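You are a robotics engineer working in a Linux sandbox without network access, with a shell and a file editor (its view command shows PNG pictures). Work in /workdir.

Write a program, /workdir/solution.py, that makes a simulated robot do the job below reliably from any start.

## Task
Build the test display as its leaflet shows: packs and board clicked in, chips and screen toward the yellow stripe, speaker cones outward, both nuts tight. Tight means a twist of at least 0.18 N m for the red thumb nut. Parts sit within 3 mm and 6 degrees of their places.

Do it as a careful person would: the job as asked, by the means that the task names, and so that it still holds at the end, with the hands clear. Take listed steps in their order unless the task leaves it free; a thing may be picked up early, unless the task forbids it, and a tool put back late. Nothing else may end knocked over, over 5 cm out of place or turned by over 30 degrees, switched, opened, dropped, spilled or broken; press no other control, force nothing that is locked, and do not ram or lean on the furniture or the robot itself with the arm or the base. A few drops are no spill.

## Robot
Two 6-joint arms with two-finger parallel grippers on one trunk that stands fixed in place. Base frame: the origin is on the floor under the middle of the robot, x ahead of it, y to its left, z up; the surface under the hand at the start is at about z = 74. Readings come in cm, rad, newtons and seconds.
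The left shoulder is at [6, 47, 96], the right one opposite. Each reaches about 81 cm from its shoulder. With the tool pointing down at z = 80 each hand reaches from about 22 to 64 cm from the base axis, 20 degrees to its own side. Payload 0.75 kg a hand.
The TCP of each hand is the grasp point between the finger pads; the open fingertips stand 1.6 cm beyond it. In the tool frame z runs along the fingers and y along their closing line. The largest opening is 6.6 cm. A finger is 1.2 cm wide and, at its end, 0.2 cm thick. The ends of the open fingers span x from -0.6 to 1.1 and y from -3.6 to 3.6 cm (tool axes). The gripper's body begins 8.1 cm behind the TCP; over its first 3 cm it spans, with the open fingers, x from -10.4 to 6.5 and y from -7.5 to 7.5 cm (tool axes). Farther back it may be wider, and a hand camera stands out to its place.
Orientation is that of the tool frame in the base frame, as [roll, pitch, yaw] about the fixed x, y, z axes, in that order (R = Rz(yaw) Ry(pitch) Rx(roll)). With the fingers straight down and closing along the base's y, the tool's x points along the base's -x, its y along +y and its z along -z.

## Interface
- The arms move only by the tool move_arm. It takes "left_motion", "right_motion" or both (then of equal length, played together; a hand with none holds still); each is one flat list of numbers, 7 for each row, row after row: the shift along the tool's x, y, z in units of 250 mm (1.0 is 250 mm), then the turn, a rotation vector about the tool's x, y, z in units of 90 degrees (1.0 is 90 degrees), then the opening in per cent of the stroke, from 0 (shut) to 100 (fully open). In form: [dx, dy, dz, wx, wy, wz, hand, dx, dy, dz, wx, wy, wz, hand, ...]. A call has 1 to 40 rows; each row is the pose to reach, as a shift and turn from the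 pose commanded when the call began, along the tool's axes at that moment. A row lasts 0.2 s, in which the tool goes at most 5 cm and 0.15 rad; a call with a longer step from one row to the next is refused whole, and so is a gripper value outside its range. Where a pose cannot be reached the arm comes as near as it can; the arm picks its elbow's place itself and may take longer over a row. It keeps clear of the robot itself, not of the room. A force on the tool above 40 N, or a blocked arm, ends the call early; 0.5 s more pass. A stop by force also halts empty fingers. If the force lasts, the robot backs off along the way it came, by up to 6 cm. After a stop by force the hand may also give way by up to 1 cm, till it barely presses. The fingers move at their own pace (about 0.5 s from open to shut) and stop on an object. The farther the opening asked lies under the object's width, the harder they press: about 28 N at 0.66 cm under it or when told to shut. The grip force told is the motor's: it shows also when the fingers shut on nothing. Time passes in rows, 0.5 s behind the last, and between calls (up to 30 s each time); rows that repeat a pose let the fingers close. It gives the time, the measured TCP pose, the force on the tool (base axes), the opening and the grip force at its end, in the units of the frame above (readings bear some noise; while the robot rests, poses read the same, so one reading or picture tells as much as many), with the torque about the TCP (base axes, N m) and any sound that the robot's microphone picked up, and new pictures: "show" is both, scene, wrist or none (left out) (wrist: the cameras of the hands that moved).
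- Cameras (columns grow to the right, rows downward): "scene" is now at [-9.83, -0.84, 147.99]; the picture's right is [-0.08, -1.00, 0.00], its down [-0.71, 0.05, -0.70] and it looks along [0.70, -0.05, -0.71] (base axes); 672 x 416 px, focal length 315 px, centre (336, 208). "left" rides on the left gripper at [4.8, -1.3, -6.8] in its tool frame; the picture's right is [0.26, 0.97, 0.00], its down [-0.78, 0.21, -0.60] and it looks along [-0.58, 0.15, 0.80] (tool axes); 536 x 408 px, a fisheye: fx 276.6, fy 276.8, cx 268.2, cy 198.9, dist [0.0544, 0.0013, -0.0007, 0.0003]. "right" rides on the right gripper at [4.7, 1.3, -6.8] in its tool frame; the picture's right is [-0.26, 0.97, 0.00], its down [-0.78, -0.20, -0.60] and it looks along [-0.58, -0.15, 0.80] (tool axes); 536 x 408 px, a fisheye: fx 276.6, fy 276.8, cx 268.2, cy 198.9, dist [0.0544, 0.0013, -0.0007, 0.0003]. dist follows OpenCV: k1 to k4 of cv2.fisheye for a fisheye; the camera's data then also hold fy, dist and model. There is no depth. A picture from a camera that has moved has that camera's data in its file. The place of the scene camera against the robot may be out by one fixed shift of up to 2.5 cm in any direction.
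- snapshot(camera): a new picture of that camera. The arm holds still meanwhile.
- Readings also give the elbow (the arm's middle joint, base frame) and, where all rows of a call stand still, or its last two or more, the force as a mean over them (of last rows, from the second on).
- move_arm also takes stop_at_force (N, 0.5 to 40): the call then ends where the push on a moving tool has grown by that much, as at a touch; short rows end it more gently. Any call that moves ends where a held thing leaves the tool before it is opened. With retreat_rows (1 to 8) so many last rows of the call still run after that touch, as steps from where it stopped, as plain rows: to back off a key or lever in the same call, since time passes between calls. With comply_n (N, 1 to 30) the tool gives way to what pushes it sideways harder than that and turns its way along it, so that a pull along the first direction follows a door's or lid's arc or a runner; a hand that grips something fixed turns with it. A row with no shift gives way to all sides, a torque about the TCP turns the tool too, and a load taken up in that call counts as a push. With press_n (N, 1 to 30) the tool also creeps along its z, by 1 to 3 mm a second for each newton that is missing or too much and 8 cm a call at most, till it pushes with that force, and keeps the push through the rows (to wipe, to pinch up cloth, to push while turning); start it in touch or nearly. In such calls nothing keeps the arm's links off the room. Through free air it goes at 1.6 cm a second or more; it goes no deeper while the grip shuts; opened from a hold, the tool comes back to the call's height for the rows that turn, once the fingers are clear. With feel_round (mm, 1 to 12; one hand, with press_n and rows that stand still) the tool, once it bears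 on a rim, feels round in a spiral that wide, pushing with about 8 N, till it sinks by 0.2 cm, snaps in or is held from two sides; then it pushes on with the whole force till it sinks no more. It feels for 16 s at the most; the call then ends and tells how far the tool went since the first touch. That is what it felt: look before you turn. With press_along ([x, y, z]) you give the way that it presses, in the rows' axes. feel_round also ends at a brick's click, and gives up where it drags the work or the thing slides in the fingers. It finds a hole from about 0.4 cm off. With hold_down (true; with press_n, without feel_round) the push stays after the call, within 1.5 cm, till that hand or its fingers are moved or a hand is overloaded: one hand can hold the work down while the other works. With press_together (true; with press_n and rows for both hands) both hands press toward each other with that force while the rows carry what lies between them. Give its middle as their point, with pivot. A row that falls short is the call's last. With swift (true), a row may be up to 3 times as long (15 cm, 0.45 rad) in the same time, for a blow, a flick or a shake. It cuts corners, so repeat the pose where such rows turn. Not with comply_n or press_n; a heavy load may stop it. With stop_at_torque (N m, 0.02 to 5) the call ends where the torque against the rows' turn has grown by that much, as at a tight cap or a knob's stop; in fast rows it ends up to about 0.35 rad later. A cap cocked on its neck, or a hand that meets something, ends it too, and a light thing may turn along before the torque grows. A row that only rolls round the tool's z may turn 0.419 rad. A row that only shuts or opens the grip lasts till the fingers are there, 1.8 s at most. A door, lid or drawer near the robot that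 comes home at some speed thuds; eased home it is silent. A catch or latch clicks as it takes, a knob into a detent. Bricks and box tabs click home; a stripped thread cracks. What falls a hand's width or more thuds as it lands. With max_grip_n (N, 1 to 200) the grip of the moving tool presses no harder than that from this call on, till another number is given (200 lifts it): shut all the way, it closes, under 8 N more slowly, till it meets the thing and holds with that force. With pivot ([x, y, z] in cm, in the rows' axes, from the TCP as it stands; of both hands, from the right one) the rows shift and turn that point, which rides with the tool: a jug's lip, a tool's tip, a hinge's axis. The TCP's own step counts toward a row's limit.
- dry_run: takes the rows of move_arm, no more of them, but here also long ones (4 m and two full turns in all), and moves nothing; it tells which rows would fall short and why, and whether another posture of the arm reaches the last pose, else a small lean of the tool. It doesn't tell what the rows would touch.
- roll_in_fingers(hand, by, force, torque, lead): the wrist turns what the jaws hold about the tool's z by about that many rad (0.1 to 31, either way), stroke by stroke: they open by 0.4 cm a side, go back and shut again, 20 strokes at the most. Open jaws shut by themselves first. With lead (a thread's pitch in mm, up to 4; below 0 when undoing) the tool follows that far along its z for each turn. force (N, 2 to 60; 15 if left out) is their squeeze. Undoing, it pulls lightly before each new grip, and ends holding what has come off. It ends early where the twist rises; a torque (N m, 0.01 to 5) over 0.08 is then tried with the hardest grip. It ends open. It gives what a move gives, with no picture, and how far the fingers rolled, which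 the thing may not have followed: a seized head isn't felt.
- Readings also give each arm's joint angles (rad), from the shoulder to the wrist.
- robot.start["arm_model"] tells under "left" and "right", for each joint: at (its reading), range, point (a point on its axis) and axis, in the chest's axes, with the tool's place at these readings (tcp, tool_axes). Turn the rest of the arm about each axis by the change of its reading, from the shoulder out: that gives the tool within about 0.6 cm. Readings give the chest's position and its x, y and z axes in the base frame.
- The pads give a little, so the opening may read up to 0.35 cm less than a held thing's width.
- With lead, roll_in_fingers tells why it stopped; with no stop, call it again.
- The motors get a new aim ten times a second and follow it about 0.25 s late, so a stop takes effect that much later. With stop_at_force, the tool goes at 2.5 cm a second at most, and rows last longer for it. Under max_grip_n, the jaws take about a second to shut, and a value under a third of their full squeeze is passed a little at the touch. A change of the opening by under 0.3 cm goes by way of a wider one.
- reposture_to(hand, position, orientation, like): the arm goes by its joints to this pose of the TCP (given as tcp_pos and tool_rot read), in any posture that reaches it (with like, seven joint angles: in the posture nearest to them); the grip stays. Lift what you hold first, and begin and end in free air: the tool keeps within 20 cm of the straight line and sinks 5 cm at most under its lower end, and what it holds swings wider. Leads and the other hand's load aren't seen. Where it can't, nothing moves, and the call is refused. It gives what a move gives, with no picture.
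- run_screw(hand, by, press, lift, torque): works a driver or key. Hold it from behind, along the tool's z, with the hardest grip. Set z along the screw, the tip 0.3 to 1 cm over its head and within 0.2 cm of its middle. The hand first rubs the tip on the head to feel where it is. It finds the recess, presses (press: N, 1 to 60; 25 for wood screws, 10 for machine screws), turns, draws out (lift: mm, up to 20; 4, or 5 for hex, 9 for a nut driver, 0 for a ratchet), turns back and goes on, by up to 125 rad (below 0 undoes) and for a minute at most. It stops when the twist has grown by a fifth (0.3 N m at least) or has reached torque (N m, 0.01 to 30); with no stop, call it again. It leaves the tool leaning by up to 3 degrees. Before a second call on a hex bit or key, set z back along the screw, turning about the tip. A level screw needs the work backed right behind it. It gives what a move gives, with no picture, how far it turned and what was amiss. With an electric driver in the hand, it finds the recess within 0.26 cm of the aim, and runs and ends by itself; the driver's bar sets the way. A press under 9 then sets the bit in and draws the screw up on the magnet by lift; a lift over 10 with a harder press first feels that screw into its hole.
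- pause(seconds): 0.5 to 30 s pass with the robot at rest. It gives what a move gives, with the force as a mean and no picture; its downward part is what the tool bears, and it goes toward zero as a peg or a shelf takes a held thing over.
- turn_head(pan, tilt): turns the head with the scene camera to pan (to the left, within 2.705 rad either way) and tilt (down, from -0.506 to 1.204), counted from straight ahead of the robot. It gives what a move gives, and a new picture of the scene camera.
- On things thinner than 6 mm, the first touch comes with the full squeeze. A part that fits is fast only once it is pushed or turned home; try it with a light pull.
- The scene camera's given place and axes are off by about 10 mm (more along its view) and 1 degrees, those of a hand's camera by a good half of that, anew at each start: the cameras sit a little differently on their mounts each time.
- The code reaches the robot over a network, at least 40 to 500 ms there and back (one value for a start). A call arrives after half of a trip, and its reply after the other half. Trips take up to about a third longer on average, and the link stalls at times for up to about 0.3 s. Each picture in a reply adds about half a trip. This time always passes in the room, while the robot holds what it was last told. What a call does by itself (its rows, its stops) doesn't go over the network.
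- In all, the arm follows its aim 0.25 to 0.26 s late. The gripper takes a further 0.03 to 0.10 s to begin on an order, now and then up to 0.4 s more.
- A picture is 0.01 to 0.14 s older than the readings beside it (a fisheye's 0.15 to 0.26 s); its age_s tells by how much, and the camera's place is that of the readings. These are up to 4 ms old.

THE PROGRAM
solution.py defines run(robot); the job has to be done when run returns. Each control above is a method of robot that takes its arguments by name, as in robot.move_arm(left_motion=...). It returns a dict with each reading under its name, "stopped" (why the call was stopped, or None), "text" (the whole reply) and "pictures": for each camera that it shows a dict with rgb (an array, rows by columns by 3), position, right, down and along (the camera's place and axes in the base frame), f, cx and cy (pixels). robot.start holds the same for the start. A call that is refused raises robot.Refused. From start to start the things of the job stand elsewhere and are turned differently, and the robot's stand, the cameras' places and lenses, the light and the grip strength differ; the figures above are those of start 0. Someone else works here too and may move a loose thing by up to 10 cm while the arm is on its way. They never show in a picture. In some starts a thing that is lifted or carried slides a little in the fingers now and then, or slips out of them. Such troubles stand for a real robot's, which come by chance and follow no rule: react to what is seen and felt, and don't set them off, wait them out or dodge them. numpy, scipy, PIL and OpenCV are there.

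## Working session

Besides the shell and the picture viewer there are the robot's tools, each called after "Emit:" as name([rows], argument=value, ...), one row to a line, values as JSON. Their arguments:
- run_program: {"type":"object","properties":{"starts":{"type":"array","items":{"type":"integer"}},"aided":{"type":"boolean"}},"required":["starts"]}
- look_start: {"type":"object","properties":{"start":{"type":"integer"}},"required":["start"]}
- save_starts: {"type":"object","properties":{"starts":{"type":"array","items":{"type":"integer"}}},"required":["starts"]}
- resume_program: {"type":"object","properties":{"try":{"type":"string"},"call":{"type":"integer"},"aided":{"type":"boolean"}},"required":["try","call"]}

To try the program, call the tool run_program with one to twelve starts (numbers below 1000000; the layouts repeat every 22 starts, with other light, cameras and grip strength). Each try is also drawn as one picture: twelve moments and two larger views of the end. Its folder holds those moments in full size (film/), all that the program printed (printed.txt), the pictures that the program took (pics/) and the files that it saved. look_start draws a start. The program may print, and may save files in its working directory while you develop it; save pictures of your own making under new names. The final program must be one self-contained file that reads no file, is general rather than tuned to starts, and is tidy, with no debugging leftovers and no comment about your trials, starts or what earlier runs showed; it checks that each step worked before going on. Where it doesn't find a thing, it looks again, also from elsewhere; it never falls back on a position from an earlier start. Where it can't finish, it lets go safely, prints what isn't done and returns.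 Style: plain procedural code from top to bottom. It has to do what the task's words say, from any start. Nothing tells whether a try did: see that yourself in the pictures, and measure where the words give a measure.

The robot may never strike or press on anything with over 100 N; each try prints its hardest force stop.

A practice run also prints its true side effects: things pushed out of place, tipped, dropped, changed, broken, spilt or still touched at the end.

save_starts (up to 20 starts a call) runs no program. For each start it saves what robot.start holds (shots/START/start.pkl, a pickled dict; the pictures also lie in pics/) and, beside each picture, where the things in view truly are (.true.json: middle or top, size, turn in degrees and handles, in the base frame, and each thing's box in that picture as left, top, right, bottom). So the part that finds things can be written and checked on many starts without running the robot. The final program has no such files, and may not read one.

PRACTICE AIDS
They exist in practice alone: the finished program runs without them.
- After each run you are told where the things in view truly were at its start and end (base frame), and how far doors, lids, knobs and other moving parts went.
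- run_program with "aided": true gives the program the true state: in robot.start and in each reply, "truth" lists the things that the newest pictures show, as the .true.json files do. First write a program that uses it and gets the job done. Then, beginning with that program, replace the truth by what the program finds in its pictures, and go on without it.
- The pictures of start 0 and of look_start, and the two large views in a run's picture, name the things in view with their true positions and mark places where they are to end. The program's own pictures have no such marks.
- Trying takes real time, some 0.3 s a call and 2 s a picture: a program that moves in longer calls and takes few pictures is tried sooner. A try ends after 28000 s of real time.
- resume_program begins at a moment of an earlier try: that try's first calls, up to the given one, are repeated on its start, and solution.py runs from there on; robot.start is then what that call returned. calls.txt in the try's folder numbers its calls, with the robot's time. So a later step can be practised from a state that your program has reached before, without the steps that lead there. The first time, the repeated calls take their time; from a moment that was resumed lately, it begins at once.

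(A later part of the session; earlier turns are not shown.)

Emit:
run_program(starts=[95,96,104,106,64,65,66,67,68,72,75])

```text
start 95: the program ran to its end; ended at 1683 s after 725 calls; force stops 0; side effects: none; picture: runs/024_start95/film.png
truly, at the start (base frame, cm): screen panel middle [33.0, 20.6, 78.6], turned -85.0 degrees; back wall middle [53.9, 22.4, 78.6], turned -85.0 degrees; display lid middle [53.9, -1.7, 76.7], turned -101.0 degrees; slotted post middle [44.3, -16.1, 78.8], turned -86.0 degrees; slotted post middle [44.8, -23.1, 78.8], turned -86.0 degrees; slotted post middle [49.8, -15.7, 78.8], turned -86.0 degrees; slotted post middle [50.3, -22.7, 78.8], turned -86.0 degrees; speaker plate middle [47.0, 25.9, 78.6], turned -85.0 degrees; speaker plate middle [47.7, 17.7, 78.6], turned -85.0 degrees; driver board middle [39.7, 21.2, 77.9], turned -85.0 degrees; battery pack middle [40.5, -21.6, 77.9], turned -87.0 degrees; red thumb nut middle [29.2, -19.5, 75.3], turned 7.0 degrees; battery pack middle [32.1, -24.9, 75.6], turned 128.0 degrees; red thumb nut middle [34.4, -16.2, 75.4], turned 161.0 degrees; post board middle [39.5, -20.0, 75.2], turned -86.0 degrees; panel rack middle [43.5, 21.5, 74.8], turned -85.0 degrees
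truly, at the end (base frame, cm): screen panel middle [37.4, 0.5, 79.8], turned -92.0 degrees; display lid middle [40.3, 0.5, 85.0], turned -91.0 degrees; slotted post middle [37.1, -6.3, 79.5], turned -2.0 degrees; slotted post middle [37.5, 7.3, 79.5], turned -91.0 degrees; red thumb nut middle [37.5, 7.3, 84.9], turned 76.0 degrees; red thumb nut middle [43.1, -6.4, 84.9], turned -158.0 degrees; clean filter middle [36.0, 39.7, 77.1], turned 90.0 degrees; filter hood middle [43.5, 54.2, 84.0], turned 90.0 degrees; clogged filter middle [43.5, 54.2, 82.9], turned 90.0 degrees; post board middle [39.3, -20.0, 75.2], turned -86.0 degrees; fume extractor middle [43.5, 54.2, 81.8], turned -90.0 degrees; panel rack middle [43.1, 21.6, 74.8], turned -85.0 degrees; red scrap tray middle [50.5, 39.2, 75.8], turned -90.0 degrees
The display is built.
725 1683

start 96: the program ran to its end; ended at 1574 s after 704 calls; force stops 0; side effects: none; picture: runs/024_start96/film.png
truly, at the start (base frame, cm): screen panel middle [30.6, 19.0, 78.6], turned -90.0 degrees; back wall middle [51.6, 18.9, 78.6], turned -90.0 degrees; display lid middle [53.2, 0.1, 76.7], turned -77.0 degrees; slotted post middle [53.2, -15.1, 78.8], turned -91.0 degrees; slotted post middle [53.0, -22.1, 78.8], turned -91.0 degrees; slotted post middle [58.7, -15.3, 78.8], turned -91.0 degrees; slotted post middle [58.5, -22.3, 78.8], turned -91.0 degrees; speaker plate middle [45.0, 23.0, 78.6], turned -90.0 degrees; speaker plate middle [45.0, 14.8, 78.6], turned -90.0 degrees; driver board middle [37.4, 19.0, 77.9], turned -90.0 degrees; battery pack middle [48.8, -13.5, 77.9], turned 69.0 degrees; red thumb nut middle [46.8, -19.0, 75.6], turned -60.0 degrees; battery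 pack middle [42.4, -16.1, 77.9], turned -89.0 degrees; red thumb nut middle [38.5, -21.8, 75.3], turned 89.0 degrees; post board middle [48.1, -18.5, 75.2], turned -91.0 degrees; display base middle [40.5, 0.5, 79.8], turned -90.0 degrees
truly, at the end (base frame, cm): screen panel middle [37.5, 0.4, 79.8], turned -91.0 degrees; display lid middle [40.4, 0.4, 85.0], turned -91.0 degrees; slotted post middle [37.5, 7.3, 79.5], turned 0.0 degrees; slotted post middle [37.4, -6.4, 79.5], turned -1.0 degrees; red thumb nut middle [43.4, -6.4, 84.9], turned 164.0 degrees; red thumb nut middle [37.5, 7.3, 84.9], turned -80.0 degrees; clean filter middle [36.0, 39.7, 77.1], turned 90.0 degrees; filter hood middle [43.5, 54.2, 84.0], turned 90.0 degrees; clogged filter middle [43.5, 54.2, 82.9], turned 90.0 degrees; fume extractor middle [43.5, 54.2, 81.8], turned -90.0 degrees; panel rack middle [40.9, 19.1, 74.8], turned -90.0 degrees; red scrap tray middle [50.5, 39.2, 75.8], turned -90.0 degrees; post board middle [48.0, -18.6, 75.2], turned -91.0 degrees
The display is built.
704 1574

start 104: the program ran to its end; ended at 1559 s after 686 calls; force stops 0; side effects: none; picture: runs/024_start104/film.png
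truly, at the start (base frame, cm): screen panel middle [38.5, 11.1, 78.6], turned -86.0 degrees; back wall middle [59.4, 12.6, 78.6], turned -86.0 degrees; display lid middle [59.1, -9.3, 76.7], turned -105.0 degrees; slotted post middle [49.9, -26.6, 78.8], turned -94.0 degrees; slotted post middle [49.4, -33.6, 78.8], turned -94.0 degrees; slotted post middle [55.4, -27.0, 78.8], turned -94.0 degrees; slotted post middle [54.9, -33.9, 78.8], turned -94.0 degrees; speaker plate middle [52.5, 16.2, 78.6], turned -86.0 degrees; speaker plate middle [53.1, 8.0, 78.6], turned -86.0 degrees; driver board middle [45.2, 11.6, 77.9], turned -86.0 degrees; battery pack middle [41.4, -27.1, 78.5], turned 146.0 degrees; red thumb nut middle [35.9, -27.2, 75.3], turned -159.0 degrees; battery pack middle [44.7, -32.9, 77.9], turned 85.0 degrees; red thumb nut middle [39.3, -33.0, 75.3], turned -138.0 degrees; display base middle [45.5, -9.5, 79.8], turned -90.0 degrees; panel rack middle [48.9, 11.9, 74.8], turned -86.0 degrees
truly, at the end (base frame, cm): screen panel middle [42.0, -9.5, 79.8], turned -90.0 degrees; display lid middle [45.0, -9.6, 85.0], turned -90.0 degrees; slotted post middle [42.0, -2.7, 79.5], turned 0.0 degrees; slotted post middle [42.0, -16.3, 79.5], turned -90.0 degrees; slotted post middle [48.0, -16.3, 79.5], turned 1.0 degrees; speaker plate middle [45.0, -15.9, 79.8], turned 0.0 degrees; red thumb nut middle [42.1, -2.7, 84.9], turned -130.0 degrees; red thumb nut middle [48.0, -16.3, 84.9], turned 20.0 degrees; hood nut middle [48.5, 44.2, 88.9], turned -90.0 degrees; filter hood middle [48.5, 44.2, 84.0], turned 90.0 degrees; clean filter middle [41.0, 29.7, 77.1], turned 90.0 degrees; clogged filter middle [48.5, 44.2, 82.9], turned 90.0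 degrees; post board middle [44.4, -29.9, 75.2], turned -94.0 degrees; fume extractor middle [48.5, 44.2, 81.8], turned -90.0 degrees; red scrap tray middle [55.5, 29.2, 75.8], turned -90.0 degrees
The display is built.
686 1559

start 106: the program ran to its end; ended at 1523 s after 633 calls; force stops 0; side effects: none; picture: runs/024_start106/film.png
truly, at the start (base frame, cm): screen panel middle [29.1, 5.4, 78.6], turned -89.0 degrees; back wall middle [50.1, 5.9, 78.6], turned -89.0 degrees; display lid middle [47.1, -15.2, 76.7], turned -93.0 degrees; slotted post middle [42.4, -30.0, 78.8], turned -95.0 degrees; slotted post middle [41.8, -37.0, 78.8], turned -95.0 degrees; slotted post middle [47.9, -30.5, 78.8], turned -95.0 degrees; slotted post middle [47.3, -37.4, 78.8], turned -95.0 degrees; speaker plate middle [43.4, 9.9, 78.6], turned -89.0 degrees; speaker plate middle [43.6, 1.7, 78.6], turned -89.0 degrees; driver board middle [35.9, 5.6, 77.9], turned -89.0 degrees; battery pack middle [30.0, -32.9, 76.4], turned -46.0 degrees; red thumb nut middle [28.0, -28.7, 75.3], turned 85.0 degrees; battery pack middle [31.5, -36.9, 77.9], turned -99.0 degrees; red thumb nut middle [27.2, -35.8, 75.4], turned 85.0 degrees; display base middle [35.5, -14.5, 79.8], turned -90.0 degrees; panel rack middle [39.6, 5.7, 74.8], turned -89.0 degrees
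truly, at the end (base frame, cm): screen panel middle [32.4, -14.5, 79.8], turned -91.0 degrees; display lid middle [35.4, -14.7, 85.0], turned -91.0 degrees; slotted post middle [32.2, -21.3, 79.5], turned -91.0 degrees; slotted post middle [38.2, -21.5, 79.5], turned 0.0 degrees; slotted post middle [32.5, -7.7, 79.5], turned -1.0 degrees; slotted post middle [38.5, -7.9, 79.5], turned -1.0 degrees; speaker plate middle [35.3, -21.0, 79.8], turned -2.0 degrees; red thumb nut middle [32.5, -7.8, 84.9], turned 114.0 degrees; red thumb nut middle [38.2, -21.5, 84.9], turned 49.0 degrees; hood nut middle [38.5, 39.2, 88.9], turned -90.0 degrees; filter hood middle [38.5, 39.2, 84.0], turned 90.0 degrees; clogged filter middle [38.5, 39.2, 82.9], turned 90.0 degrees; clean filter middle [31.0, 24.7, 77.1], turned 90.0 degrees; fume extractor middle [38.5, 39.2, 81.8], turned -90.0 degrees; post board middle [36.7, -33.1, 75.2], turned -95.0 degrees; red scrap tray middle [45.5, 24.2, 75.8], turned -90.0 degrees
screen: the screen slipped out
The display is built.
633 1523

start 64: the program ran to its end; ended at 1538 s after 619 calls; force stops 0; side effects: none; picture: runs/024_start64/film.png
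truly, at the start (base frame, cm): screen panel middle [28.9, 14.1, 78.6], turned -84.0 degrees; back wall middle [49.8, 16.3, 78.6], turned -84.0 degrees; display lid middle [54.2, -5.5, 76.7], turned -90.0 degrees; slotted post middle [44.0, -20.7, 78.8], turned -85.0 degrees; slotted post middle [44.6, -27.6, 78.8], turned -85.0 degrees; slotted post middle [49.5, -20.2, 78.8], turned -85.0 degrees; slotted post middle [50.1, -27.2, 78.8], turned -85.0 degrees; speaker plate middle [42.7, 19.7, 78.6], turned -84.0 degrees; speaker plate middle [43.6, 11.5, 78.6], turned -84.0 degrees; driver board middle [35.6, 14.8, 77.9], turned -84.0 degrees; battery pack middle [30.4, -27.9, 77.9], turned 114.0 degrees; red thumb nut middle [32.8, -22.3, 75.3], turned -7.0 degrees; battery pack middle [37.1, -28.4, 77.9], turned -85.0 degrees; red thumb nut middle [40.5, -25.7, 75.3], turned 93.0 degrees; panel rack middle [39.3, 15.2, 74.8], turned -84.0 degrees; post board middle [39.3, -24.6, 75.2], turned -85.0 degrees
truly, at the end (base frame, cm): screen panel middle [37.6, -4.6, 79.8], turned -90.0 degrees; display lid middle [40.5, -4.5, 85.0], turned -90.0 degrees; slotted post middle [37.5, -11.3, 79.5], turned 0.0 degrees; slotted post middle [37.6, 2.3, 79.5], turned 180.0 degrees; slotted post middle [43.6, 2.3, 79.5], turned -90.0 degrees; slotted post middle [43.5, -11.4, 79.5], turned 0.0 degrees; speaker plate middle [40.6, 1.9, 79.8], turned -180.0 degrees; red thumb nut middle [43.5, -11.4, 84.9], turned 12.0 degrees; red thumb nut middle [37.6, 2.3, 84.9], turned -31.0 degrees; hood nut middle [43.5, 49.2, 88.9], turned -90.0 degrees; clean filter middle [36.0, 34.7, 77.1], turned 90.0 degrees; filter hood middle [43.5, 49.2, 84.0], turned 90.0 degrees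; clogged filter middle [43.5, 49.2, 82.9], turned 90.0 degrees; post board middle [39.2, -24.7, 75.2], turned -86.0 degrees; fume extractor middle [43.5, 49.2, 81.8], turned -90.0 degrees; panel rack middle [39.1, 15.3, 74.8], turned -84.0 degrees
The display is built.
619 1538

start 65: the program ran to its end; ended at 1655 s after 627 calls; force stops 0; side effects: none; picture: runs/024_start65/film.png
truly, at the start (base frame, cm): screen panel middle [34.7, 33.4, 78.6], turned -99.0 degrees; back wall middle [55.4, 29.9, 78.6], turned -99.0 degrees; display lid middle [52.9, 11.9, 76.7], turned -91.0 degrees; slotted post middle [44.7, -4.3, 78.8], turned -85.0 degrees; slotted post middle [45.3, -11.2, 78.8], turned -85.0 degrees; slotted post middle [50.1, -3.8, 78.8], turned -85.0 degrees; slotted post middle [50.7, -10.8, 78.8], turned -85.0 degrees; speaker plate middle [49.5, 35.1, 78.6], turned -99.0 degrees; speaker plate middle [48.2, 27.0, 78.6], turned -99.0 degrees; driver board middle [41.3, 32.3, 77.9], turned -99.0 degrees; battery pack middle [39.8, -4.3, 77.9], turned -87.0 degrees; red thumb nut middle [31.2, -5.8, 75.3], turned -75.0 degrees; battery pack middle [37.8, -12.0, 77.9], turned -85.0 degrees; red thumb nut middle [30.8, -12.5, 75.3], turned 95.0 degrees; display base middle [40.5, 10.5, 79.8], turned -90.0 degrees; panel rack middle [45.0, 31.7, 74.8], turned -99.0 degrees
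truly, at the end (base frame, cm): screen panel middle [37.4, 10.4, 79.8], turned -91.0 degrees; display lid middle [40.4, 10.3, 85.0], turned -91.0 degrees; slotted post middle [37.5, 17.3, 79.5], turned 0.0 degrees; slotted post middle [43.2, 3.5, 79.5], turned 0.0 degrees; slotted post middle [37.2, 3.6, 79.5], turned -1.0 degrees; speaker plate middle [40.2, 3.9, 79.8], turned -1.0 degrees; red thumb nut middle [37.5, 17.3, 84.9], turned 113.0 degrees; red thumb nut middle [43.2, 3.5, 84.9], turned 49.0 degrees; clean filter middle [36.0, 49.7, 77.1], turned 90.0 degrees; panel rack middle [45.0, 31.7, 74.8], turned -99.0 degrees; hood nut middle [43.5, 64.2, 88.9], turned -90.0 degrees; filter hood middle [43.5, 64.2, 84.0], turned 90.0 degrees; clogged filter middle [43.5, 64.2, 82.9], turned 90.0 degrees; red scrap tray middle [50.5, 49.2, 75.8], turned -90.0 degrees; display base middle [40.3, 10.4, 79.8], turned -91.0 degrees; fume extractor middle [43.5, 64.2, 81.8], turned -90.0 degrees
The display is built.
627 1654

start 66: the program ran to its end; ended at 1685 s after 723 calls; force stops 0; side effects: none; picture: runs/024_start66/film.png
truly, at the start (base frame, cm): screen panel middle [29.2, 28.7, 78.6], turned -90.0 degrees; back wall middle [50.2, 28.7, 78.6], turned -90.0 degrees; display lid middle [53.4, 9.6, 76.7], turned -94.0 degrees; slotted post middle [47.4, -6.1, 78.8], turned -96.0 degrees; slotted post middle [46.6, -13.1, 78.8], turned -96.0 degrees; slotted post middle [52.8, -6.8, 78.8], turned -96.0 degrees; slotted post middle [52.0, -13.7, 78.8], turned -96.0 degrees; speaker plate middle [43.5, 32.8, 78.6], turned -90.0 degrees; speaker plate middle [43.5, 24.6, 78.6], turned -90.0 degrees; driver board middle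 [35.9, 28.7, 77.9], turned -90.0 degrees; battery pack middle [39.9, -5.2, 77.9], turned -96.0 degrees; red thumb nut middle [30.6, -6.0, 75.3], turned -165.0 degrees; battery pack middle [39.1, -12.4, 77.9], turned -96.0 degrees; red thumb nut middle [32.1, -13.7, 75.3], turned -157.0 degrees; panel rack middle [39.7, 28.7, 74.8], turned -90.0 degrees; red scrap tray middle [50.5, 49.2, 75.8], turned -90.0 degrees
truly, at the end (base frame, cm): screen panel middle [36.9, 10.4, 79.8], turned -94.0 degrees; display lid middle [39.9, 10.2, 85.0], turned -95.0 degrees; slotted post middle [36.4, 3.6, 79.5], turned -94.0 degrees; slotted post middle [37.4, 17.2, 79.5], turned -3.0 degrees; red thumb nut middle [37.4, 17.2, 84.9], turned -153.0 degrees; red thumb nut middle [42.3, 3.2, 84.9], turned -111.0 degrees; clean filter middle [36.0, 49.7, 77.1], turned 90.0 degrees; panel rack middle [39.7, 28.7, 74.8], turned -90.0 degrees; filter hood middle [43.5, 64.2, 84.0], turned 90.0 degrees; clogged filter middle [43.5, 64.2, 82.9], turned 90.0 degrees; red scrap tray middle [50.5, 49.2, 75.8], turned -90.0 degrees; display base middle [39.9, 10.2, 79.8], turned -94.0 degrees; fume extractor middle [43.5, 64.2, 81.8], turned -90.0 degrees; post board middle [41.8, -9.2, 75.2], turned -97.0 degrees
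The display is built.
723 1684

start 67: the program ran to its end; ended at 1467 s after 608 calls; force stops 0; side effects: none; picture: runs/024_start67/film.png
truly, at the start (base frame, cm): screen panel middle [31.6, 23.0, 78.6], turned -93.0 degrees; back wall middle [52.6, 21.8, 78.6], turned -93.0 degrees; display lid middle [56.3, -1.8, 76.7], turned -113.0 degrees; slotted post middle [51.9, -16.8, 78.8], turned -88.0 degrees; slotted post middle [52.2, -23.8, 78.8], turned -88.0 degrees; slotted post middle [57.4, -16.6, 78.8], turned -88.0 degrees; slotted post middle [57.7, -23.6, 78.8], turned -88.0 degrees; speaker plate middle [46.1, 26.2, 78.6], turned -93.0 degrees; speaker plate middle [45.7, 18.1, 78.6], turned -93.0 degrees; driver board middle [38.3, 22.6, 77.9], turned -93.0 degrees; battery pack middle [44.4, -16.9, 77.9], turned -88.0 degrees; red thumb nut middle [38.3, -19.3, 75.3], turned -13.0 degrees; battery pack middle [44.7, -24.1, 77.9], turned -88.0 degrees; red thumb nut middle [39.2, -26.3, 75.3], turned -139.0 degrees; post board middle [47.1, -20.4, 75.2], turned -88.0 degrees; display base middle [40.5, 0.5, 79.8], turned -90.0 degrees
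truly, at the end (base frame, cm): screen panel middle [37.5, 0.4, 79.8], turned -90.0 degrees; display lid middle [40.4, 0.4, 85.0], turned -91.0 degrees; slotted post middle [37.4, -6.3, 79.5], turned 0.0 degrees; slotted post middle [37.5, 7.3, 79.5], turned -90.0 degrees; red thumb nut middle [37.5, 7.3, 84.9], turned 44.0 degrees; red thumb nut middle [43.4, -6.3, 84.9], turned 166.0 degrees; clean filter middle [36.0, 39.7, 77.1], turned 90.0 degrees; filter hood middle [43.5, 54.2, 84.0], turned 90.0 degrees; clogged filter middle [43.5, 54.2, 82.9], turned 90.0 degrees; panel rack middle [42.0, 22.4, 74.8], turned -93.0 degrees; fume extractor middle [43.5, 54.2, 81.8], turned -90.0 degrees; red scrap tray middle [50.5, 39.2, 75.8], turned -90.0 degrees; post board middle [46.6, -20.7, 75.2], turned -88.0 degrees
The display is built.
608 1467

start 68: the program ran to its end; ended at 1595 s after 672 calls; force stops 0; side effects: none; picture: runs/024_start68/film.png
truly, at the start (base frame, cm): screen panel middle [30.6, 19.4, 78.6], turned -92.0 degrees; back wall middle [51.6, 18.8, 78.6], turned -92.0 degrees; display lid middle [56.5, 0.5, 76.7], turned -78.0 degrees; slotted post middle [53.1, -15.2, 78.8], turned -85.0 degrees; slotted post middle [53.8, -22.1, 78.8], turned -85.0 degrees; slotted post middle [58.6, -14.7, 78.8], turned -85.0 degrees; slotted post middle [59.3, -21.6, 78.8], turned -85.0 degrees; speaker plate middle [45.1, 23.1, 78.6], turned -92.0 degrees; speaker plate middle [44.9, 14.9, 78.6], turned -92.0 degrees; driver board middle [37.4, 19.2, 77.9], turned -92.0 degrees; battery pack middle [45.6, -15.8, 77.9], turned -85.0 degrees; red thumb nut middle [39.0, -15.3, 75.3], turned 102.0 degrees; battery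 pack middle [46.3, -23.0, 77.9], turned -85.0 degrees; red thumb nut middle [39.3, -23.5, 75.3], turned 95.0 degrees; post board middle [48.5, -19.1, 75.2], turned -85.0 degrees; panel rack middle [41.1, 19.1, 74.8], turned -92.0 degrees
truly, at the end (base frame, cm): screen panel middle [37.6, 0.5, 79.8], turned -90.0 degrees; display lid middle [40.6, 0.5, 85.0], turned -90.0 degrees; slotted post middle [43.6, -6.3, 79.5], turned 0.0 degrees; slotted post middle [37.5, 7.3, 79.5], turned 1.0 degrees; slotted post middle [37.6, -6.3, 79.5], turned 0.0 degrees; red thumb nut middle [43.6, -6.3, 84.9], turned -63.0 degrees; red thumb nut middle [37.5, 7.3, 84.9], turned -131.0 degrees; clean filter middle [36.0, 39.7, 77.1], turned 90.0 degrees; filter hood middle [43.5, 54.2, 84.0], turned 90.0 degrees; clogged filter middle [43.5, 54.2, 82.9], turned 90.0 degrees; panel rack middle [40.8, 19.2, 74.8], turned -92.0 degrees; fume extractor middle [43.5, 54.2, 81.8], turned -90.0 degrees; red scrap tray middle [50.5, 39.2, 75.8], turned -90.0 degrees; post board middle [48.2, -19.3, 75.2], turned -85.0 degrees
front left nut: the nut is not where it was
The display is built.
672 1595

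start 72: the program ran to its end; ended at 1534 s after 714 calls; force stops 0; side effects: none; picture: runs/024_start72/film.png
truly, at the start (base frame, cm): screen panel middle [29.7, 28.2, 78.6], turned -91.0 degrees; back wall middle [50.7, 28.0, 78.6], turned -91.0 degrees; display lid middle [54.4, 5.3, 76.7], turned -70.0 degrees; slotted post middle [54.5, -11.3, 78.8], turned -89.0 degrees; slotted post middle [54.6, -18.3, 78.8], turned -89.0 degrees; slotted post middle [60.0, -11.2, 78.8], turned -89.0 degrees; slotted post middle [60.1, -18.2, 78.8], turned -89.0 degrees; speaker plate middle [44.1, 32.1, 78.6], turned -91.0 degrees; speaker plate middle [44.0, 23.9, 78.6], turned -91.0 degrees; driver board middle [36.4, 28.1, 77.9], turned -91.0 degrees; battery pack middle [50.8, -13.7, 77.9], turned -101.0 degrees; red thumb nut middle [40.0, -11.4, 75.3], turned 91.0 degrees; battery pack middle [47.1, -18.5, 77.9], turned -89.0 degrees; red thumb nut middle [42.4, -17.0, 75.3], turned -167.0 degrees; display base middle [40.5, 5.5, 79.8], turned -90.0 degrees; panel rack middle [40.2, 28.1, 74.8], turned -91.0 degrees
truly, at the end (base frame, cm): screen panel middle [37.6, 5.4, 79.8], turned -90.0 degrees; display lid middle [40.5, 5.5, 85.0], turned -90.0 degrees; slotted post middle [37.6, 12.3, 79.5], turned -89.0 degrees; slotted post middle [43.5, 12.3, 79.5], turned -91.0 degrees; slotted post middle [37.6, -1.4, 79.5], turned 0.0 degrees; slotted post middle [43.6, -1.3, 79.5], turned 1.0 degrees; speaker plate middle [40.5, 12.0, 79.8], turned -180.0 degrees; red thumb nut middle [37.5, 12.3, 84.9], turned 91.0 degrees; red thumb nut middle [43.6, -1.3, 84.9], turned -96.0 degrees; clean filter middle [36.0, 44.7, 77.1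], turned 90.0 degrees; panel rack middle [40.1, 28.1, 74.8], turned -91.0 degrees; filter hood middle [43.5, 59.2, 84.0], turned 90.0 degrees; red scrap tray middle [50.5, 44.2, 75.8], turned -90.0 degrees; fume extractor middle [43.5, 59.2, 81.8], turned -90.0 degrees; post board middle [49.4, -14.8, 75.2], turned -89.0 degrees
The display is built.
714 1534

start 75: the program ran to its end; ended at 448 s after 166 calls; force stops 0; side effects: none; picture: runs/024_start75/film.png
truly, at the start (base frame, cm): screen panel middle [32.2, 17.7, 78.6], turned -89.0 degrees; back wall middle [53.2, 18.1, 78.6], turned -89.0 degrees; display lid middle [50.8, -3.9, 76.7], turned -78.0 degrees; slotted post middle [43.9, -20.5, 78.8], turned -95.0 degrees; slotted post middle [43.3, -27.5, 78.8], turned -95.0 degrees; slotted post middle [49.4, -21.0, 78.8], turned -95.0 degrees; slotted post middle [48.8, -28.0, 78.8], turned -95.0 degrees; speaker plate middle [46.5, 22.0, 78.6], turned -89.0 degrees; speaker plate middle [46.6, 13.8, 78.6], turned -89.0 degrees; driver board middle [38.9, 17.8, 77.9], turned -89.0 degrees; battery pack middle [39.4, -19.1, 77.9], turned 72.0 degrees; red thumb nut middle [29.1, -21.5, 75.3], turned 102.0 degrees; battery pack middle [32.0, -17.4, 77.9], turned 166.0 degrees; red thumb nut middle [28.8, -26.3, 75.3], turned 85.0 degrees; post board middle [38.6, -23.6, 75.2], turned -95.0 degrees; panel rack middle [42.7, 17.9, 74.8], turned -89.0 degrees
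truly, at the end (base frame, cm): screen panel middle [32.2, 17.7, 78.6], turned -89.0 degrees; back wall middle [53.2, 18.1, 78.6], turned -89.0 degrees; display lid middle [50.8, -3.9, 76.7], turned -78.0 degrees; slotted post middle [43.9, -20.5, 78.8], turned -95.0 degrees; slotted post middle [43.3, -27.5, 78.8], turned -95.0 degrees; slotted post middle [49.4, -21.0, 78.8], turned -95.0 degrees; slotted post middle [48.8, -28.0, 78.8], turned -95.0 degrees; speaker plate middle [46.5, 22.0, 78.6], turned -89.0 degrees; speaker plate middle [46.6, 13.8, 78.6], turned -89.0 degrees; driver board middle [38.9, 17.8, 77.9], turned -89.0 degrees; battery pack middle [24.0, -9.9, 75.0], turned 110.0 degrees; red thumb nut middle [29.1, -21.5, 75.3], turned 102.0 degrees; battery pack middle [36.6, -1.9, 78.6], turned -91.0 degrees; red thumb nut middle [28.8, -26.3, 75.3], turned 85.0 degrees; filter hood middle [38.5, 49.2, 84.0], turned 90.0 degrees; clean filter middle [31.0, 34.7, 77.1], turned 90.0 degrees
right pack: the right arm was stopped: stopped in row 8 (right hand): the held thing left the tool; the commanded pose is now the measured one
right pack: no way to take a pack
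right pack: no way to take a pack
right pack: no way to take a pack
right pack: no way to take a pack
right pack: no way to take a pack
right pack: no way to take a pack
right pack: no way to take a pack
Not done: right pack, driver board, back left post, back right post, front left post, front right post, right speaker, left speaker, back wall, screen, lid, front left nut, back right nut
166 448
```

```bash
cd /workdir
ls runs/024_start75; tail -60 runs/024_start75/trace.txt | cut -c1-220
```

```text
calls.txt
film
film.png
fits
log.txt
pics
printed.txt
solution.py
state_0036.pkl
state_0064.pkl
trace.txt
63 148s RELEASED True [-0.09 -0.64 0.29 -0.56 -0.02 -0.80] base [35.4 -4.15] -0.08
64 154s CHECKPOINT left pack real 231 cpu 30 rss ['192060']
64 154s plan pack 8.45 [('right', 0, 3.8, 0.3, 0.0), ('right', 0, 2.0, 0.0, 0)]
64 154s MOVE right pack pack right 0 False
66 157s measure pack right 0.77 162 [-2.21 -1.33 -2.16 -0.77 1.09 0.06] 
68 162s measure pack right 0.71 221 [0.84 0.25 -0.28 -0.21 -1.24 1.26] 
69 164s settle 0 [0.23 -1.06 -1.52] [-0.03 0.22 0.06]
70 166s settle 0 [-0.26 0.75 0.09] [-0.02 -0.14 -0.07]
71 167s gripped 3.72 [0.48 0.51 -0.49 0.09 -0.13 -0.04]
72 168s lifted 3.72
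74 173s slide 0.77 [0.39 0.10 -1.15]
76 179s settle 0 [0.40 -0.62 -2.11] [-0.08 0.09 0.06]
78 179s measure base left 0.82 568 [0.57 0.12 -0.96 -0.04 0.15 -0.05] 
78 179s measure base right 0.82 614 [-0.73 0.42 0.41 -0.24 -0.16 -0.03] 
78 179s slide 0.75 [0.26 0.08 -1.12]
78 179s measure pack left 0.81 94 [0.38 -0.43 -0.46 0.45 -1.53 0.09] 
78 179s hover 0 [0.23 -0.02 1.72] grip [0.03 -0.03 0.13 0.03 -1.45 -0.01]
78 179s settle 0 [-0.23 -0.06 -1.72] [-0.67 1.41 0.09]
79 181s settle 1 [-1.01 0.78 1.53] [-0.14 0.38 -0.04]
81 184s set down [0.53 -0.23 -0.49] [0.15 -0.10 0.01]
84 188s measure base left 0.82 644 [0.91 -0.02 0.11 -0.14 -0.02 -0.28] 
84 188s measure pack left 0.84 100 [1.99 -1.89 -1.38 -1.45 -1.76 0.36] 
85 188s measure base right 0.82 1116 [-0.34 -0.00 -0.65 -0.06 0.04 0.06] 
85 188s measure pack right 0.70 237 [0.20 0.62 -0.59 0.41 0.30 -0.58] 
85 188s RELEASED True [0.16 -0.80 -1.18 -0.66 -0.93 0.13] base [35.4 -4.11] -0.27
86 193s plan pack 4.05 [('right', 0, 2.0, 0.0, 0)]
86 193s MOVE right pack pack right 0 True
88 197s measure pack right 0.86 145 [0.78 0.99 -2.13 0.43 -0.68 -0.40] 
90 199s measure pack right 0.77 167 [-0.41 -0.23 -0.96 -0.08 0.41 0.32] 
91 201s settle 0 [-0.59 -1.41 -0.81] [-0.36 0.07 -0.34]
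92 202s settle 1 [0.55 1.38 0.74] [0.18 -0.31 0.05]
93 204s settle 0 [-1.40 -1.30 -2.01] [-0.32 0.13 -0.08]
94 205s settle 1 [-0.55 -0.33 0.66] [0.03 -0.06 -0.08]
95 207s gripped 1.91 [-0.65 -0.41 -0.54 0.31 -0.23 0.09]
96 208s lifted 1.91
97 210s STOPPED stopped in row 8 (right hand): the held thing left the tool; the commanded pose is now the measured one
99 213s TROUBLE the right arm was stopped: stopped in row 8 (right hand): the held thing left the tool; the commanded pose is now the measured one
101 215s FIND AGAIN pack
109 229s loose pack 0.74 89.83 [23.9 -9.50 75.0] 89.87 -161.01
109 229s TROUBLE no way to take a pack
109 229s FIND AGAIN pack
117 259s loose pack 0.71 80.94 [23.9 -9.48 75.0] 89.79 -159.86
117 259s TROUBLE no way to take a pack
117 259s FIND AGAIN pack
125 289s loose pack 0.70 80.47 [23.9 -9.45 75.0] 89.73 -160.24
125 289s TROUBLE no way to take a pack
125 289s FIND AGAIN pack
133 319s loose pack 0.65 81.63 [23.9 -9.59 75.2] 89.88 -161.54
133 319s TROUBLE no way to take a pack
133 319s FIND AGAIN pack
141 350s loose pack 0.72 80.52 [23.9 -9.47 75.0] 90.11 -159.49
141 350s TROUBLE no way to take a pack
141 350s FIND AGAIN pack
149 376s loose pack 0.71 80.70 [23.9 -9.54 75.0] 89.52 -160.79
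149 376s TROUBLE no way to take a pack
149 376s FIND AGAIN pack
157 406s loose pack 0.71 80.26 [23.9 -9.54 75.1] 90.00 -161.16
157 406s TROUBLE no way to take a pack
157 406s FIND AGAIN pack
165 440s loose pack 0.70 80.84 [23.9 -9.47 75.0] 89.89 -161.15
```

View /workdir/runs/024_start75/film.png

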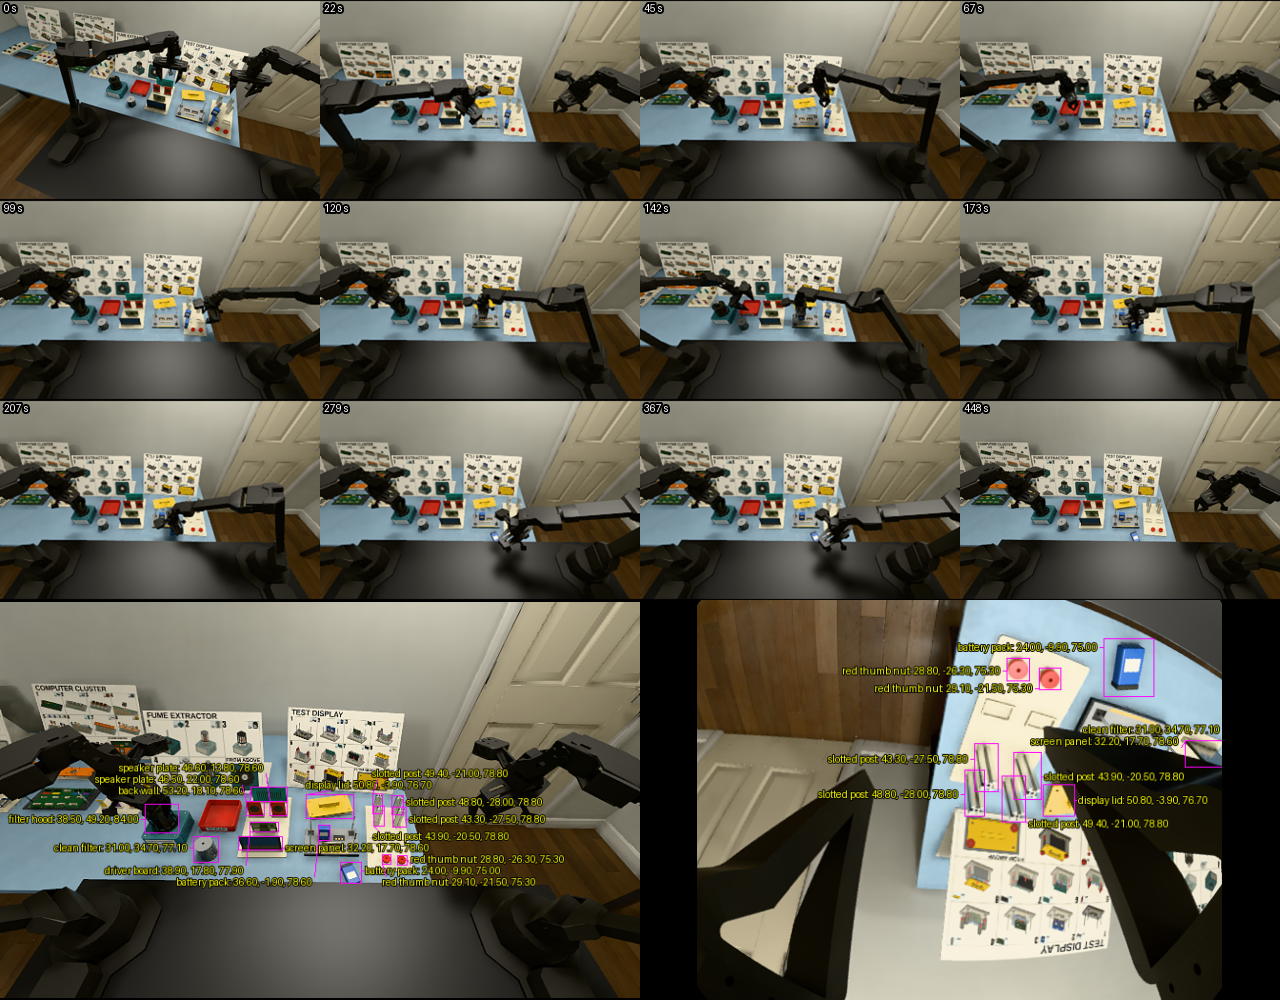

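```bash
cd /workdir && cat src/h_plan.py src/m_job.py
```

```text
# ----------------------------------------------------------------------------------------------
# Planning: which hand takes a part how, so that it can also put it in
# ----------------------------------------------------------------------------------------------
# ways: (turn of the tool about the part in degrees, width gripped); depth: of the fingertips under the top;
# asides: how far from the middle it may be held; turns: how many seatings look the same; draw: lift out of
# its holder; drop: way down into its seat; wiggle: degrees. For those that go in corner first, each along x
# and y: foot: half size; lean: degrees; inset: of the low corner as it dips in; pull: newtons that draw it
# into the seat's corner
def kind_of(ways, depth, asides, turns, draw, drop, wiggle, foot=None, lean=(0, 0), inset=(0, 0), pull=(0, 0)):
    return Record(ways=ways, depth=depth, asides=asides, turns=turns, draw=draw, drop=drop, wiggle=wiggle,
                  foot=foot and np.array(foot), lean=np.array(lean), inset=np.array(inset), pull=np.array(pull))


def across(width):
    return [(90, width), (270, width)]


KINDS = {
    "pack": kind_of(across(2.0) + [(0, 3.8), (180, 3.8)], 2.8, [0], 2, 2.0, 0.5, 1.5, (1.0, 1.9), (9, 5), (0.22, 0.25), (1.2, 1.2)),
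    "board": kind_of(across(0.12), 1.05, [0, 1.8, -1.8], 1, 2.2, 0.68, 1.5, (0.06, 2.95), (6, 4), (0.18, 0.25), (1.6, 0.8)),
    "post": kind_of([(a, 2.0) for a in range(0, 360, 90)], 2.8, [0], 4, 3.2, 10.3, 3.0),
    "speaker": kind_of(across(0.5), 1.6, [0, 0.9, -0.9], 1, 2.2, 8.0, 1.5, (0.26, 2.45), (9, 4), (0.18, 0.15), (1.3, 1.0)),
    "wall": kind_of(across(0.5), 1.5, [0, 2, -2], 2, 2.2, 8.0, 0.8, (0.26, 6.23), (9, 4), (0.18, 0.18), (1.3, 1.0)),
    "screen": kind_of(across(0.5), 1.6, [0, 2, -2], 1, 2.2, 8.0, 0.8, (0.26, 6.25), (9, 4), (0.18, 0.18), (1.3, 1.0)),
    "lid": kind_of(across(1.3), 1.4, [0, 1.2, -1.2, 2.2, -2.2, 3, -3], 2, 2.0, 1.8, 0.5),
    "nut": kind_of([(a, 2.5) for a in range(0, 360, 20)], 1.1, [0], 1, 2.0, 0.8, 8.0),
}
# in the leaflet's order: name, kind, place on the base, turn in degrees
SEATS = ([(f"{side} pack", "pack", (1.1, y, 1.2), 0) for side, y in (("left", 2.6), ("right", -2.6))]
         + [("driver board", "board", (-1.4, 0, 1.7), 0)]
         + [(f"{'back' if x > 0 else 'front'} {'left' if y > 0 else 'right'} post", "post", (x, y, 1.2), 0) for x, y in RODS]
         + [("right speaker", "speaker", (0, -6.8, 1.7), 90), ("left speaker", "speaker", (0, 6.8, 1.7), -90),
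            ("back wall", "wall", (3, 0, 1.7), 0), ("screen", "screen", (-3, 0, 1.7), 0), ("lid", "lid", (0, 0, POST_TOP), 0),
            ("front left nut", "nut", (-3, 6.8, NUT_LEVEL + THREAD), 0), ("back right nut", "nut", (3, -6.8, NUT_LEVEL + THREAD), 0)])
CLICKING, TALL, LONG = ("pack", "board"), ("pack", "post"), ("wall", "screen")
TILTS = np.array([0, 7, -7, 14, -14, 21, -21, 28, -28, 35, -35, 42, -42, 50, -50, 58, -58, 75, -75, 90, -90])
TIPPED_GRIPS = {"pack": [(0, 0, 1.0), (0, 0, 1.6), (0, 0, -1.4), (0, 0, -3.2), (0, 0, -3.7)], "nut": [(0, 0, 0.3)]}
TRAY_SPOTS = [(x, y, STOCK_LEVEL) for x, y in ((-8.7, -3.5), (-8.7, 0), (-8.7, 3.5), (1.4, -3.5), (1.4, 0), (1.4, 3.5))]
HOP = 4.0  # the cost of setting a part down and taking it anew


def tool_pose(point, yaw, tilt):
    """The tool with its pads at the point, pointing down but for a tilt about its closing line."""
    return pose(point, rot(EZ * yaw) @ rot(EY * -tilt) @ DOWN) @ pose(-PAD)


def grip_at(name, yaw, tilt, off=(0, 0, 0)):
    """The tool's pose in the frame of a part that it holds; a nut lies a little nearer to the wrist's axis."""
    point = np.array([0, 0, SHAPES[name].high[2] - KINDS[name].depth + 0.55]) + off
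    return tool_pose(point, yaw * DEG, tilt * DEG) @ shift(x=0.08 * (name == "nut"))


def corner_pose(kind, corner, depth, inward, leaning, twist=0.0):
    """A part's pose in its seat's frame, leaning on a low corner that lies so deep under the seat's rim."""
    foot, (about_y, about_x) = np.r_[kind.foot * corner, 0], kind.lean * corner * leaning
    place = foot + np.r_[-kind.inset * corner * inward, kind.drop - depth]
    return pose(place, rot(np.array([-about_x, about_y, twist]) * DEG)) @ pose(-foot)


def hover_pose(kind, corner):
    return shift(z=kind.drop + 0.5) if kind.foot is None else corner_pose(kind, corner, -0.5, 1, 1)


def corner_for(job, arm, stop):
    """The seat's corner that lies toward the arm's shoulder, or toward the only post that guides the part."""
    T = job.base.T @ stop.place
    corner = np.where((SHOULDER[arm.name] - T[:3, 3]) @ T[:3, :2] > 0, 1.0, -1.0)
    return np.array([corner[0], stop.guide or corner[1]])


def grips_of(part):
    """The ways to hold a part: the tool's pose in the part's frame; loose and gape apply before the jaws turn the part square."""
    kind, tipped, grips = KINDS[part.name], lean(part.T) > 12 * DEG, []
    twists = (0, 8, -8, 13, -13, 18, -18, 24, -24) if part.name == "lid" else (0,)
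    shifts = [(0, aside, 0) for aside in kind.asides] + TIPPED_GRIPS.get(part.name, []) * int(tipped)
    for (yaw, width), tilt, off, twist in itertools.product(kind.ways, TILTS, shifts, twists):
        if abs(tilt) <= 50 or tipped:
            gape = width + abs(twist) * DEG * (1.6 + 1.8 * np.sin(abs(tilt) * DEG))
            grips.append(Record(T=grip_at(part.name, yaw, tilt, off), loose=grip_at(part.name, yaw + twist, tilt, off),
                                width=width, gape=gape, tilt=tilt, odd=off[2] != 0,
                                cost=0.3 * (width > 3) + norm(off) / 1.5 + (twist / 10) ** 2))
    return grips


def stop_at(job, T, rise, seat=False, cost=0.0, short=0.0, guide=0):
    """A place for a part: rise is its way up from there, short how far above it the hand lets go."""
    return Record(place=inv(job.base.T) @ T, rise=rise, seat=seat, home=job.base if seat else None, cost=cost, short=short, guide=guide)


def seats_at(job, name, point, yaw, guide=0):
    kind = KINDS[name]
    shorts = (0, 0.6, 1.2) if kind.drop > 5 and kind.foot is not None else (0,)
    turns = np.arange(kind.turns) * 2 * np.pi / kind.turns
    return [stop_at(job, job.base.T @ pose(point, rot(EZ * (yaw * DEG + a))), kind.drop + 1, True, short * 3 + 3 * abs(guide), short, guide)
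            for a in turns for short in shorts]


def stations_for(job, part, label=None):
    """Where a part can wait for another grip: a speaker in the posts' free slots, what stands well on the table or the tray."""
    stops = []
    if part.name == "speaker":
        for other, name, point, yaw in SEATS:
            if name == "speaker" and other not in job.seated:
                stops += seats_at(job, name, point, yaw + 180) + seats_at(job, name, point, yaw) * (other != label)
        stops += [stop for side in (1, -1) for stop in seats_at(job, "speaker", (-3, side * 3.8, 1.7), 0, side)]
    if part.name in ("pack", "post", "nut"):
        tips = [0, -np.sign(part.T[2, 0]) * 90] if part.name == "pack" and lean(part.T) > 55 * DEG else [0]
        spots = [*job.spots, *apply(job.tray.T, TRAY_SPOTS)]
        for spot, yaw, tip in itertools.product(spots, range(0, 360, 20), tips):
            R = rot(EZ * yaw * DEG) @ rot(EY * tip * DEG)
            height = -((part.shape.outline - part.shape.middle) @ R[2]).min()
            stops.append(stop_at(job, pose(spot + EZ * height, R) @ pose(-part.shape.middle), 2.0))
    return stops


def effort(job, arm, part, stop, grips, first):
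    """How awkward each grip is for the arm at a stop."""
    T, tools = job.base.T @ stop.place, np.array([grip.loose if first else grip.T for grip in grips])
    poses = [shift(z=stop.short) @ T, shift(z=stop.rise) @ T]
    if stop.seat:
        poses.append(shift(z=1.5) @ T @ hover_pose(KINDS[part.name], corner_for(job, arm, stop)))
    slope = np.arccos(np.clip(-(T @ tools)[:, 2, 2], -1, 1)) / DEG
    askew = (np.abs((T @ tools)[:, 2, 1]) > 0.6) | (np.array([grip.odd for grip in grips]) & stop.seat)
    ease = (2.5 if part.name == "nut" else 25) if stop.seat else 40
    return np.max([strain(arm, P @ tools) for P in poses], 0) + np.where(askew, np.inf, (slope / ease) ** 2)


def cheapest_route(table, tolls, goals):
    """The best chain of (from, grip, to) from stop 0 to one of the last stops, in three moves at the most."""
    spent, chains, best = np.r_[0, np.full(len(table) - 1, np.inf)], [[]] * len(table), (np.inf, None)
    for hop in range(3):
        taking = spent[:, None] + table
        putting = taking.min(0) + tolls + table
        grips, sources = putting.argmin(1), taking.argmin(0)
        spent, chains = putting.min(1) + HOP, [chains[sources[g]] + [(sources[g], g, k)] for k, g in enumerate(grips)]
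        last = len(table) - goals + spent[-goals:].argmin()
        best = min(best, (spent[last], chains[last]), key=lambda b: b[0])
        spent[0] = spent[-goals:] = np.inf
    return best


def crowding(job, part, stop, arm, tool, width):
    """The cost of the tightest spot for the opened hand at a stop; what the part rests on only has to be cleared."""
    T = shift(z=stop.short) @ job.base.T @ stop.place
    hand = hand_thing(arm, T @ tool, width + (0.4 if stop.seat else 0.7))
    over = apply(hand.T, hand.shape.outline)[:, 2].min() - apply(T, part.shape.outline)[:, 2].min()
    hand.T = shift(z=np.clip(0.7 - over, 0, 0.4)) @ hand.T
    room = min(room_for(job, hand, [part], 0.7), over + 0.3 * (over > 0.1))
    return np.inf if room < 0.08 else ((0.7 - room) / 0.25) ** 2


def is_free(job, part, stop):
    return stop.seat or room_for(job, thing(part.name, part.shape, shift(z=1.3) @ job.base.T @ stop.place), [part], 1.5) > 1.2


def refuge(job, move):
    """Where the held part can be left in its present grip: on the easiest station, or else where it came from."""
    stops = [stop for stop in stations_for(job, move.part) if not stop.seat and is_free(job, move.part, stop)]
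    costs = np.array([effort(job, move.arm, move.part, stop, [move.grip], False)[0] for stop in stops])
    fitting = (stops[k] for k in np.argsort(costs)
               if costs[k] + crowding(job, move.part, stops[k], move.arm, move.grip.T, move.grip.width) < np.inf)
    return next(fitting, move.start)


def plan(job, part, stations, goals):
    """The first move of the easiest way to bring a part to one of the goals, or None."""
    kind, grips = KINDS[part.name], grips_of(part)
    start = stop_at(job, part.T, kind.drop + 2.5 if part.home is job.base else kind.draw)
    start.home = part.home
    stops, options = [start, *stations, *goals], list(itertools.product(job.arms.values(), grips))
    table = np.array([np.concatenate([effort(job, arm, part, stop, grips, stop is start) for arm in job.arms.values()])
                      + (stop.cost if stop is start or is_free(job, part, stop) else np.inf) for stop in stops])
    tolls, checked, best = np.array([grip.cost for _, grip in options]), set(), (np.inf, None)
    for patience in itertools.count(0.0, 0.05 if stations else 0.01):
        hope, route = cheapest_route(table, tolls, len(goals))
        if best[0] <= hope + patience:
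            break
        for k, g in {(k, g) for source, g, target in route for k in (source, target)} - checked:
            arm, grip = options[g]
            table[k, g] += crowding(job, part, stops[k], arm, *((grip.T, grip.width) if k else (grip.loose, grip.gape)))
            checked.add((k, g))
        best = min(best, (sum(table[a, g] + tolls[g] + table[b, g] + HOP for a, g, b in route), route), key=lambda b: b[0])
    cost, route = best
    if route is None:
        return None
    trace("plan", part.name, cost, [(options[g][0].name, int(options[g][1].tilt), options[g][1].width, round(options[g][1].cost, 1), stops[k].short) for _, g, k in route])
    arm, grip = options[route[0][1]]
    return Record(part=part, arm=arm, grip=grip, start=start, goal=stops[route[0][2]], last=len(route) == 1, cost=cost)


def unused(job, name):
    return [t for t in job.things if t.name == name and not among(t, job.seated.values())]


def next_move(job, label, name, point, yaw):
    """The next move toward filling a seat; where no part can be gripped, one that clears a neighbour out of the way."""
    def best_move():
        moves = [plan(job, part, stations_for(job, part, label), seats_at(job, name, point, yaw)) for part in parts]
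        return min(filter(None, moves), key=lambda move: move.cost, default=None)

    things, parts = job.things, unused(job, name)
    parts = [part for part in parts if norm(part.T[:3, 3] - apply(job.base.T, point)) < 1.5] or parts
    move = best_move()
    for other in [t for t in unused(job, "post") + unused(job, "nut") if any(0 < norm(middle(t) - middle(p)) < 12 for p in parts)]:
        if move:
            break
        job.things = [t for t in things if t is not other]
        helps = best_move()
        job.things = things
        if helps:
            stations = stations_for(job, other)
            for stop in stations:
                stop.cost = -norm(stop.place[:2, 3] - helps.goal.place[:2, 3]) / 2
            job.things = things + [thing("display", DISPLAY, job.base.T)]
            move = plan(job, other, [], stations)
            job.things = things
            move = move and Record(**{**vars(move), "last": False})
    return move


# ----------------------------------------------------------------------------------------------
# The job
# ----------------------------------------------------------------------------------------------
def report(label, trouble):
    print(f"{label}: {trouble}")
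    trace("TROUBLE", trouble)


def rest_at(job, part, stop):
    part.T, part.home = job.base.T @ stop.place, stop.home


def get_clear(job, move):
    """After trouble: lifts the hand out of the work, with the part if it still has it; tells whether it has."""
    arm, part = move.arm, move.part
    park(job, other_arm(job, arm))
    if arm.held and arm.width < max(move.grip.width - 0.5, 0.02):
        arm.held = job.part = None
        aways = [norm((job.base.T @ stop.place - part.T)[:2, 3]) for stop in (move.start, move.goal)]
        if min(aways) < 2 or part.name not in TINTS:
            rest_at(job, part, move.start if aways[0] < aways[1] else move.goal)
    if not arm.held:
        set_fingers(job, arm, max(move.grip.width + 0.9, arm.width))
    lowest = part.T[2, 3] if arm.held else tool_of(arm)[2, 3] - 2
    glide(job, arm, shift(z=max(TABLE_TOP + ROD_TOP + 1 - lowest, 1.5)) @ tool_of(arm), step=0.6)
    return bool(arm.held)


def deliver(job, move):
    """Puts the held part in its seat or on its station, after finding the base anew if that fails."""
    for attempt in range(3):
        try:
            if move.goal.seat:
                return put_in(job, move)
            return require(set_down(job, move.arm, move.goal.place), f"the {move.part.name} does not stand")
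        except RuntimeError as trouble:
            if attempt == 2 or not get_clear(job, move):
                raise
            report(move.part.name, trouble)
            park(job, move.arm)
            require(find_carrier(job, job.base), "the base is lost")


def carry_out(job, move):
    """Takes a part and puts it in a seat or on a station; tells whether it is seen to sit there."""
    arm, part = move.arm, move.part
    take(job, move)
    deliver(job, move)
    let_go(job, arm, move.grip.width)
    part.home = move.goal.home
    return sits_right(job, arm, part, move.goal.place) or (move.goal.seat and part.name in CLICKING and has_clicked(job))


def put_away(job, move):
    """Leaves the held part on a station, or else where it came from."""
    arm, part, kind, stop = move.arm, move.part, KINDS[move.part.name], refuge(job, move)
    try:
        if stop.home and kind.foot is not None:
            seat, corner = stop.place @ shift(z=(0.8 - kind.drop) * (stop.home is not job.base)), corner_for(job, arm, stop)
            bring(job, arm, seat @ hover_pose(kind, corner))
            any(enter_by_corner(job, arm, seat, corner) for attempt in range(3))
        else:
            set_down(job, arm, stop.place)
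    except RuntimeError as trouble:
        report(part.name, trouble)
        T = job.base.T @ stop.place @ inv(arm.grip)
        travel(job, arm, shift(z=stop.rise) @ T)
        glide(job, arm, T, step=0.4)
    let_go(job, arm, move.grip.width)
    rest_at(job, part, stop)


def fill_seat(job, label, name, point, yaw):
    """Tells whether the part got into its seat."""
    for attempt in range(9):
        if is_missing(job, name):
            find_loose(job, [name], job.base.T[:3, 3])
        move = next_move(job, label, name, point, yaw)
        if not move:
            report(label, f"no way to take a {name}")
            for part in unused(job, name):
                find_again(job, part)
            continue
        job.move = move
        trace("MOVE", label, move.part.name, move.arm.name, move.grip.tilt, move.last)
        try:
            if carry_out(job, move) and move.last:
                job.seated[label] = move.part
                return True
        except RuntimeError as trouble:
            report(label, trouble)
            if get_clear(job, move):
                put_away(job, move)
            find_again(job, move.part)
    return False


def tighten(job, label):
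    """Tells whether the nut got tight."""
    for attempt in range(3):
        try:
            if screw_down(job, job.seated[label]):
                return True
        except RuntimeError as trouble:
            report(label, trouble)
            find_carrier(job, job.base)
    return False


def build(job):
    for label, name, point, yaw in SEATS:
        if label not in job.seated and not fill_seat(job, label, name, point, yaw):
            return
        if label not in job.done and (name != "nut" or tighten(job, label)):
            job.done.append(label)
        checkpoint(job, label)


def wind_up(job):
    """Puts down what is still held, takes the hands away and tells what is not done."""
    for arm in sorted(job.arms.values(), key=lambda arm: not arm.held):
        try:
            if arm.held and get_clear(job, job.move):
                put_away(job, job.move)
            park(job, arm)
        except (RuntimeError, job.robot.Refused) as trouble:
            report(f"{arm.name} hand", trouble)
    missing = [label for label, *_ in SEATS if label not in job.done]
    print("Not done: " + ", ".join(missing) if missing else "The display is built.")


def run(robot):
    job = make_job(robot)
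    try:
        require(survey(job), "the kit was not found")
        checkpoint(job, "surveyed")
        build(job)
    except (RuntimeError, ValueError, robot.Refused) as trouble:
        report("Giving up", trouble)
    wind_up(job)
```

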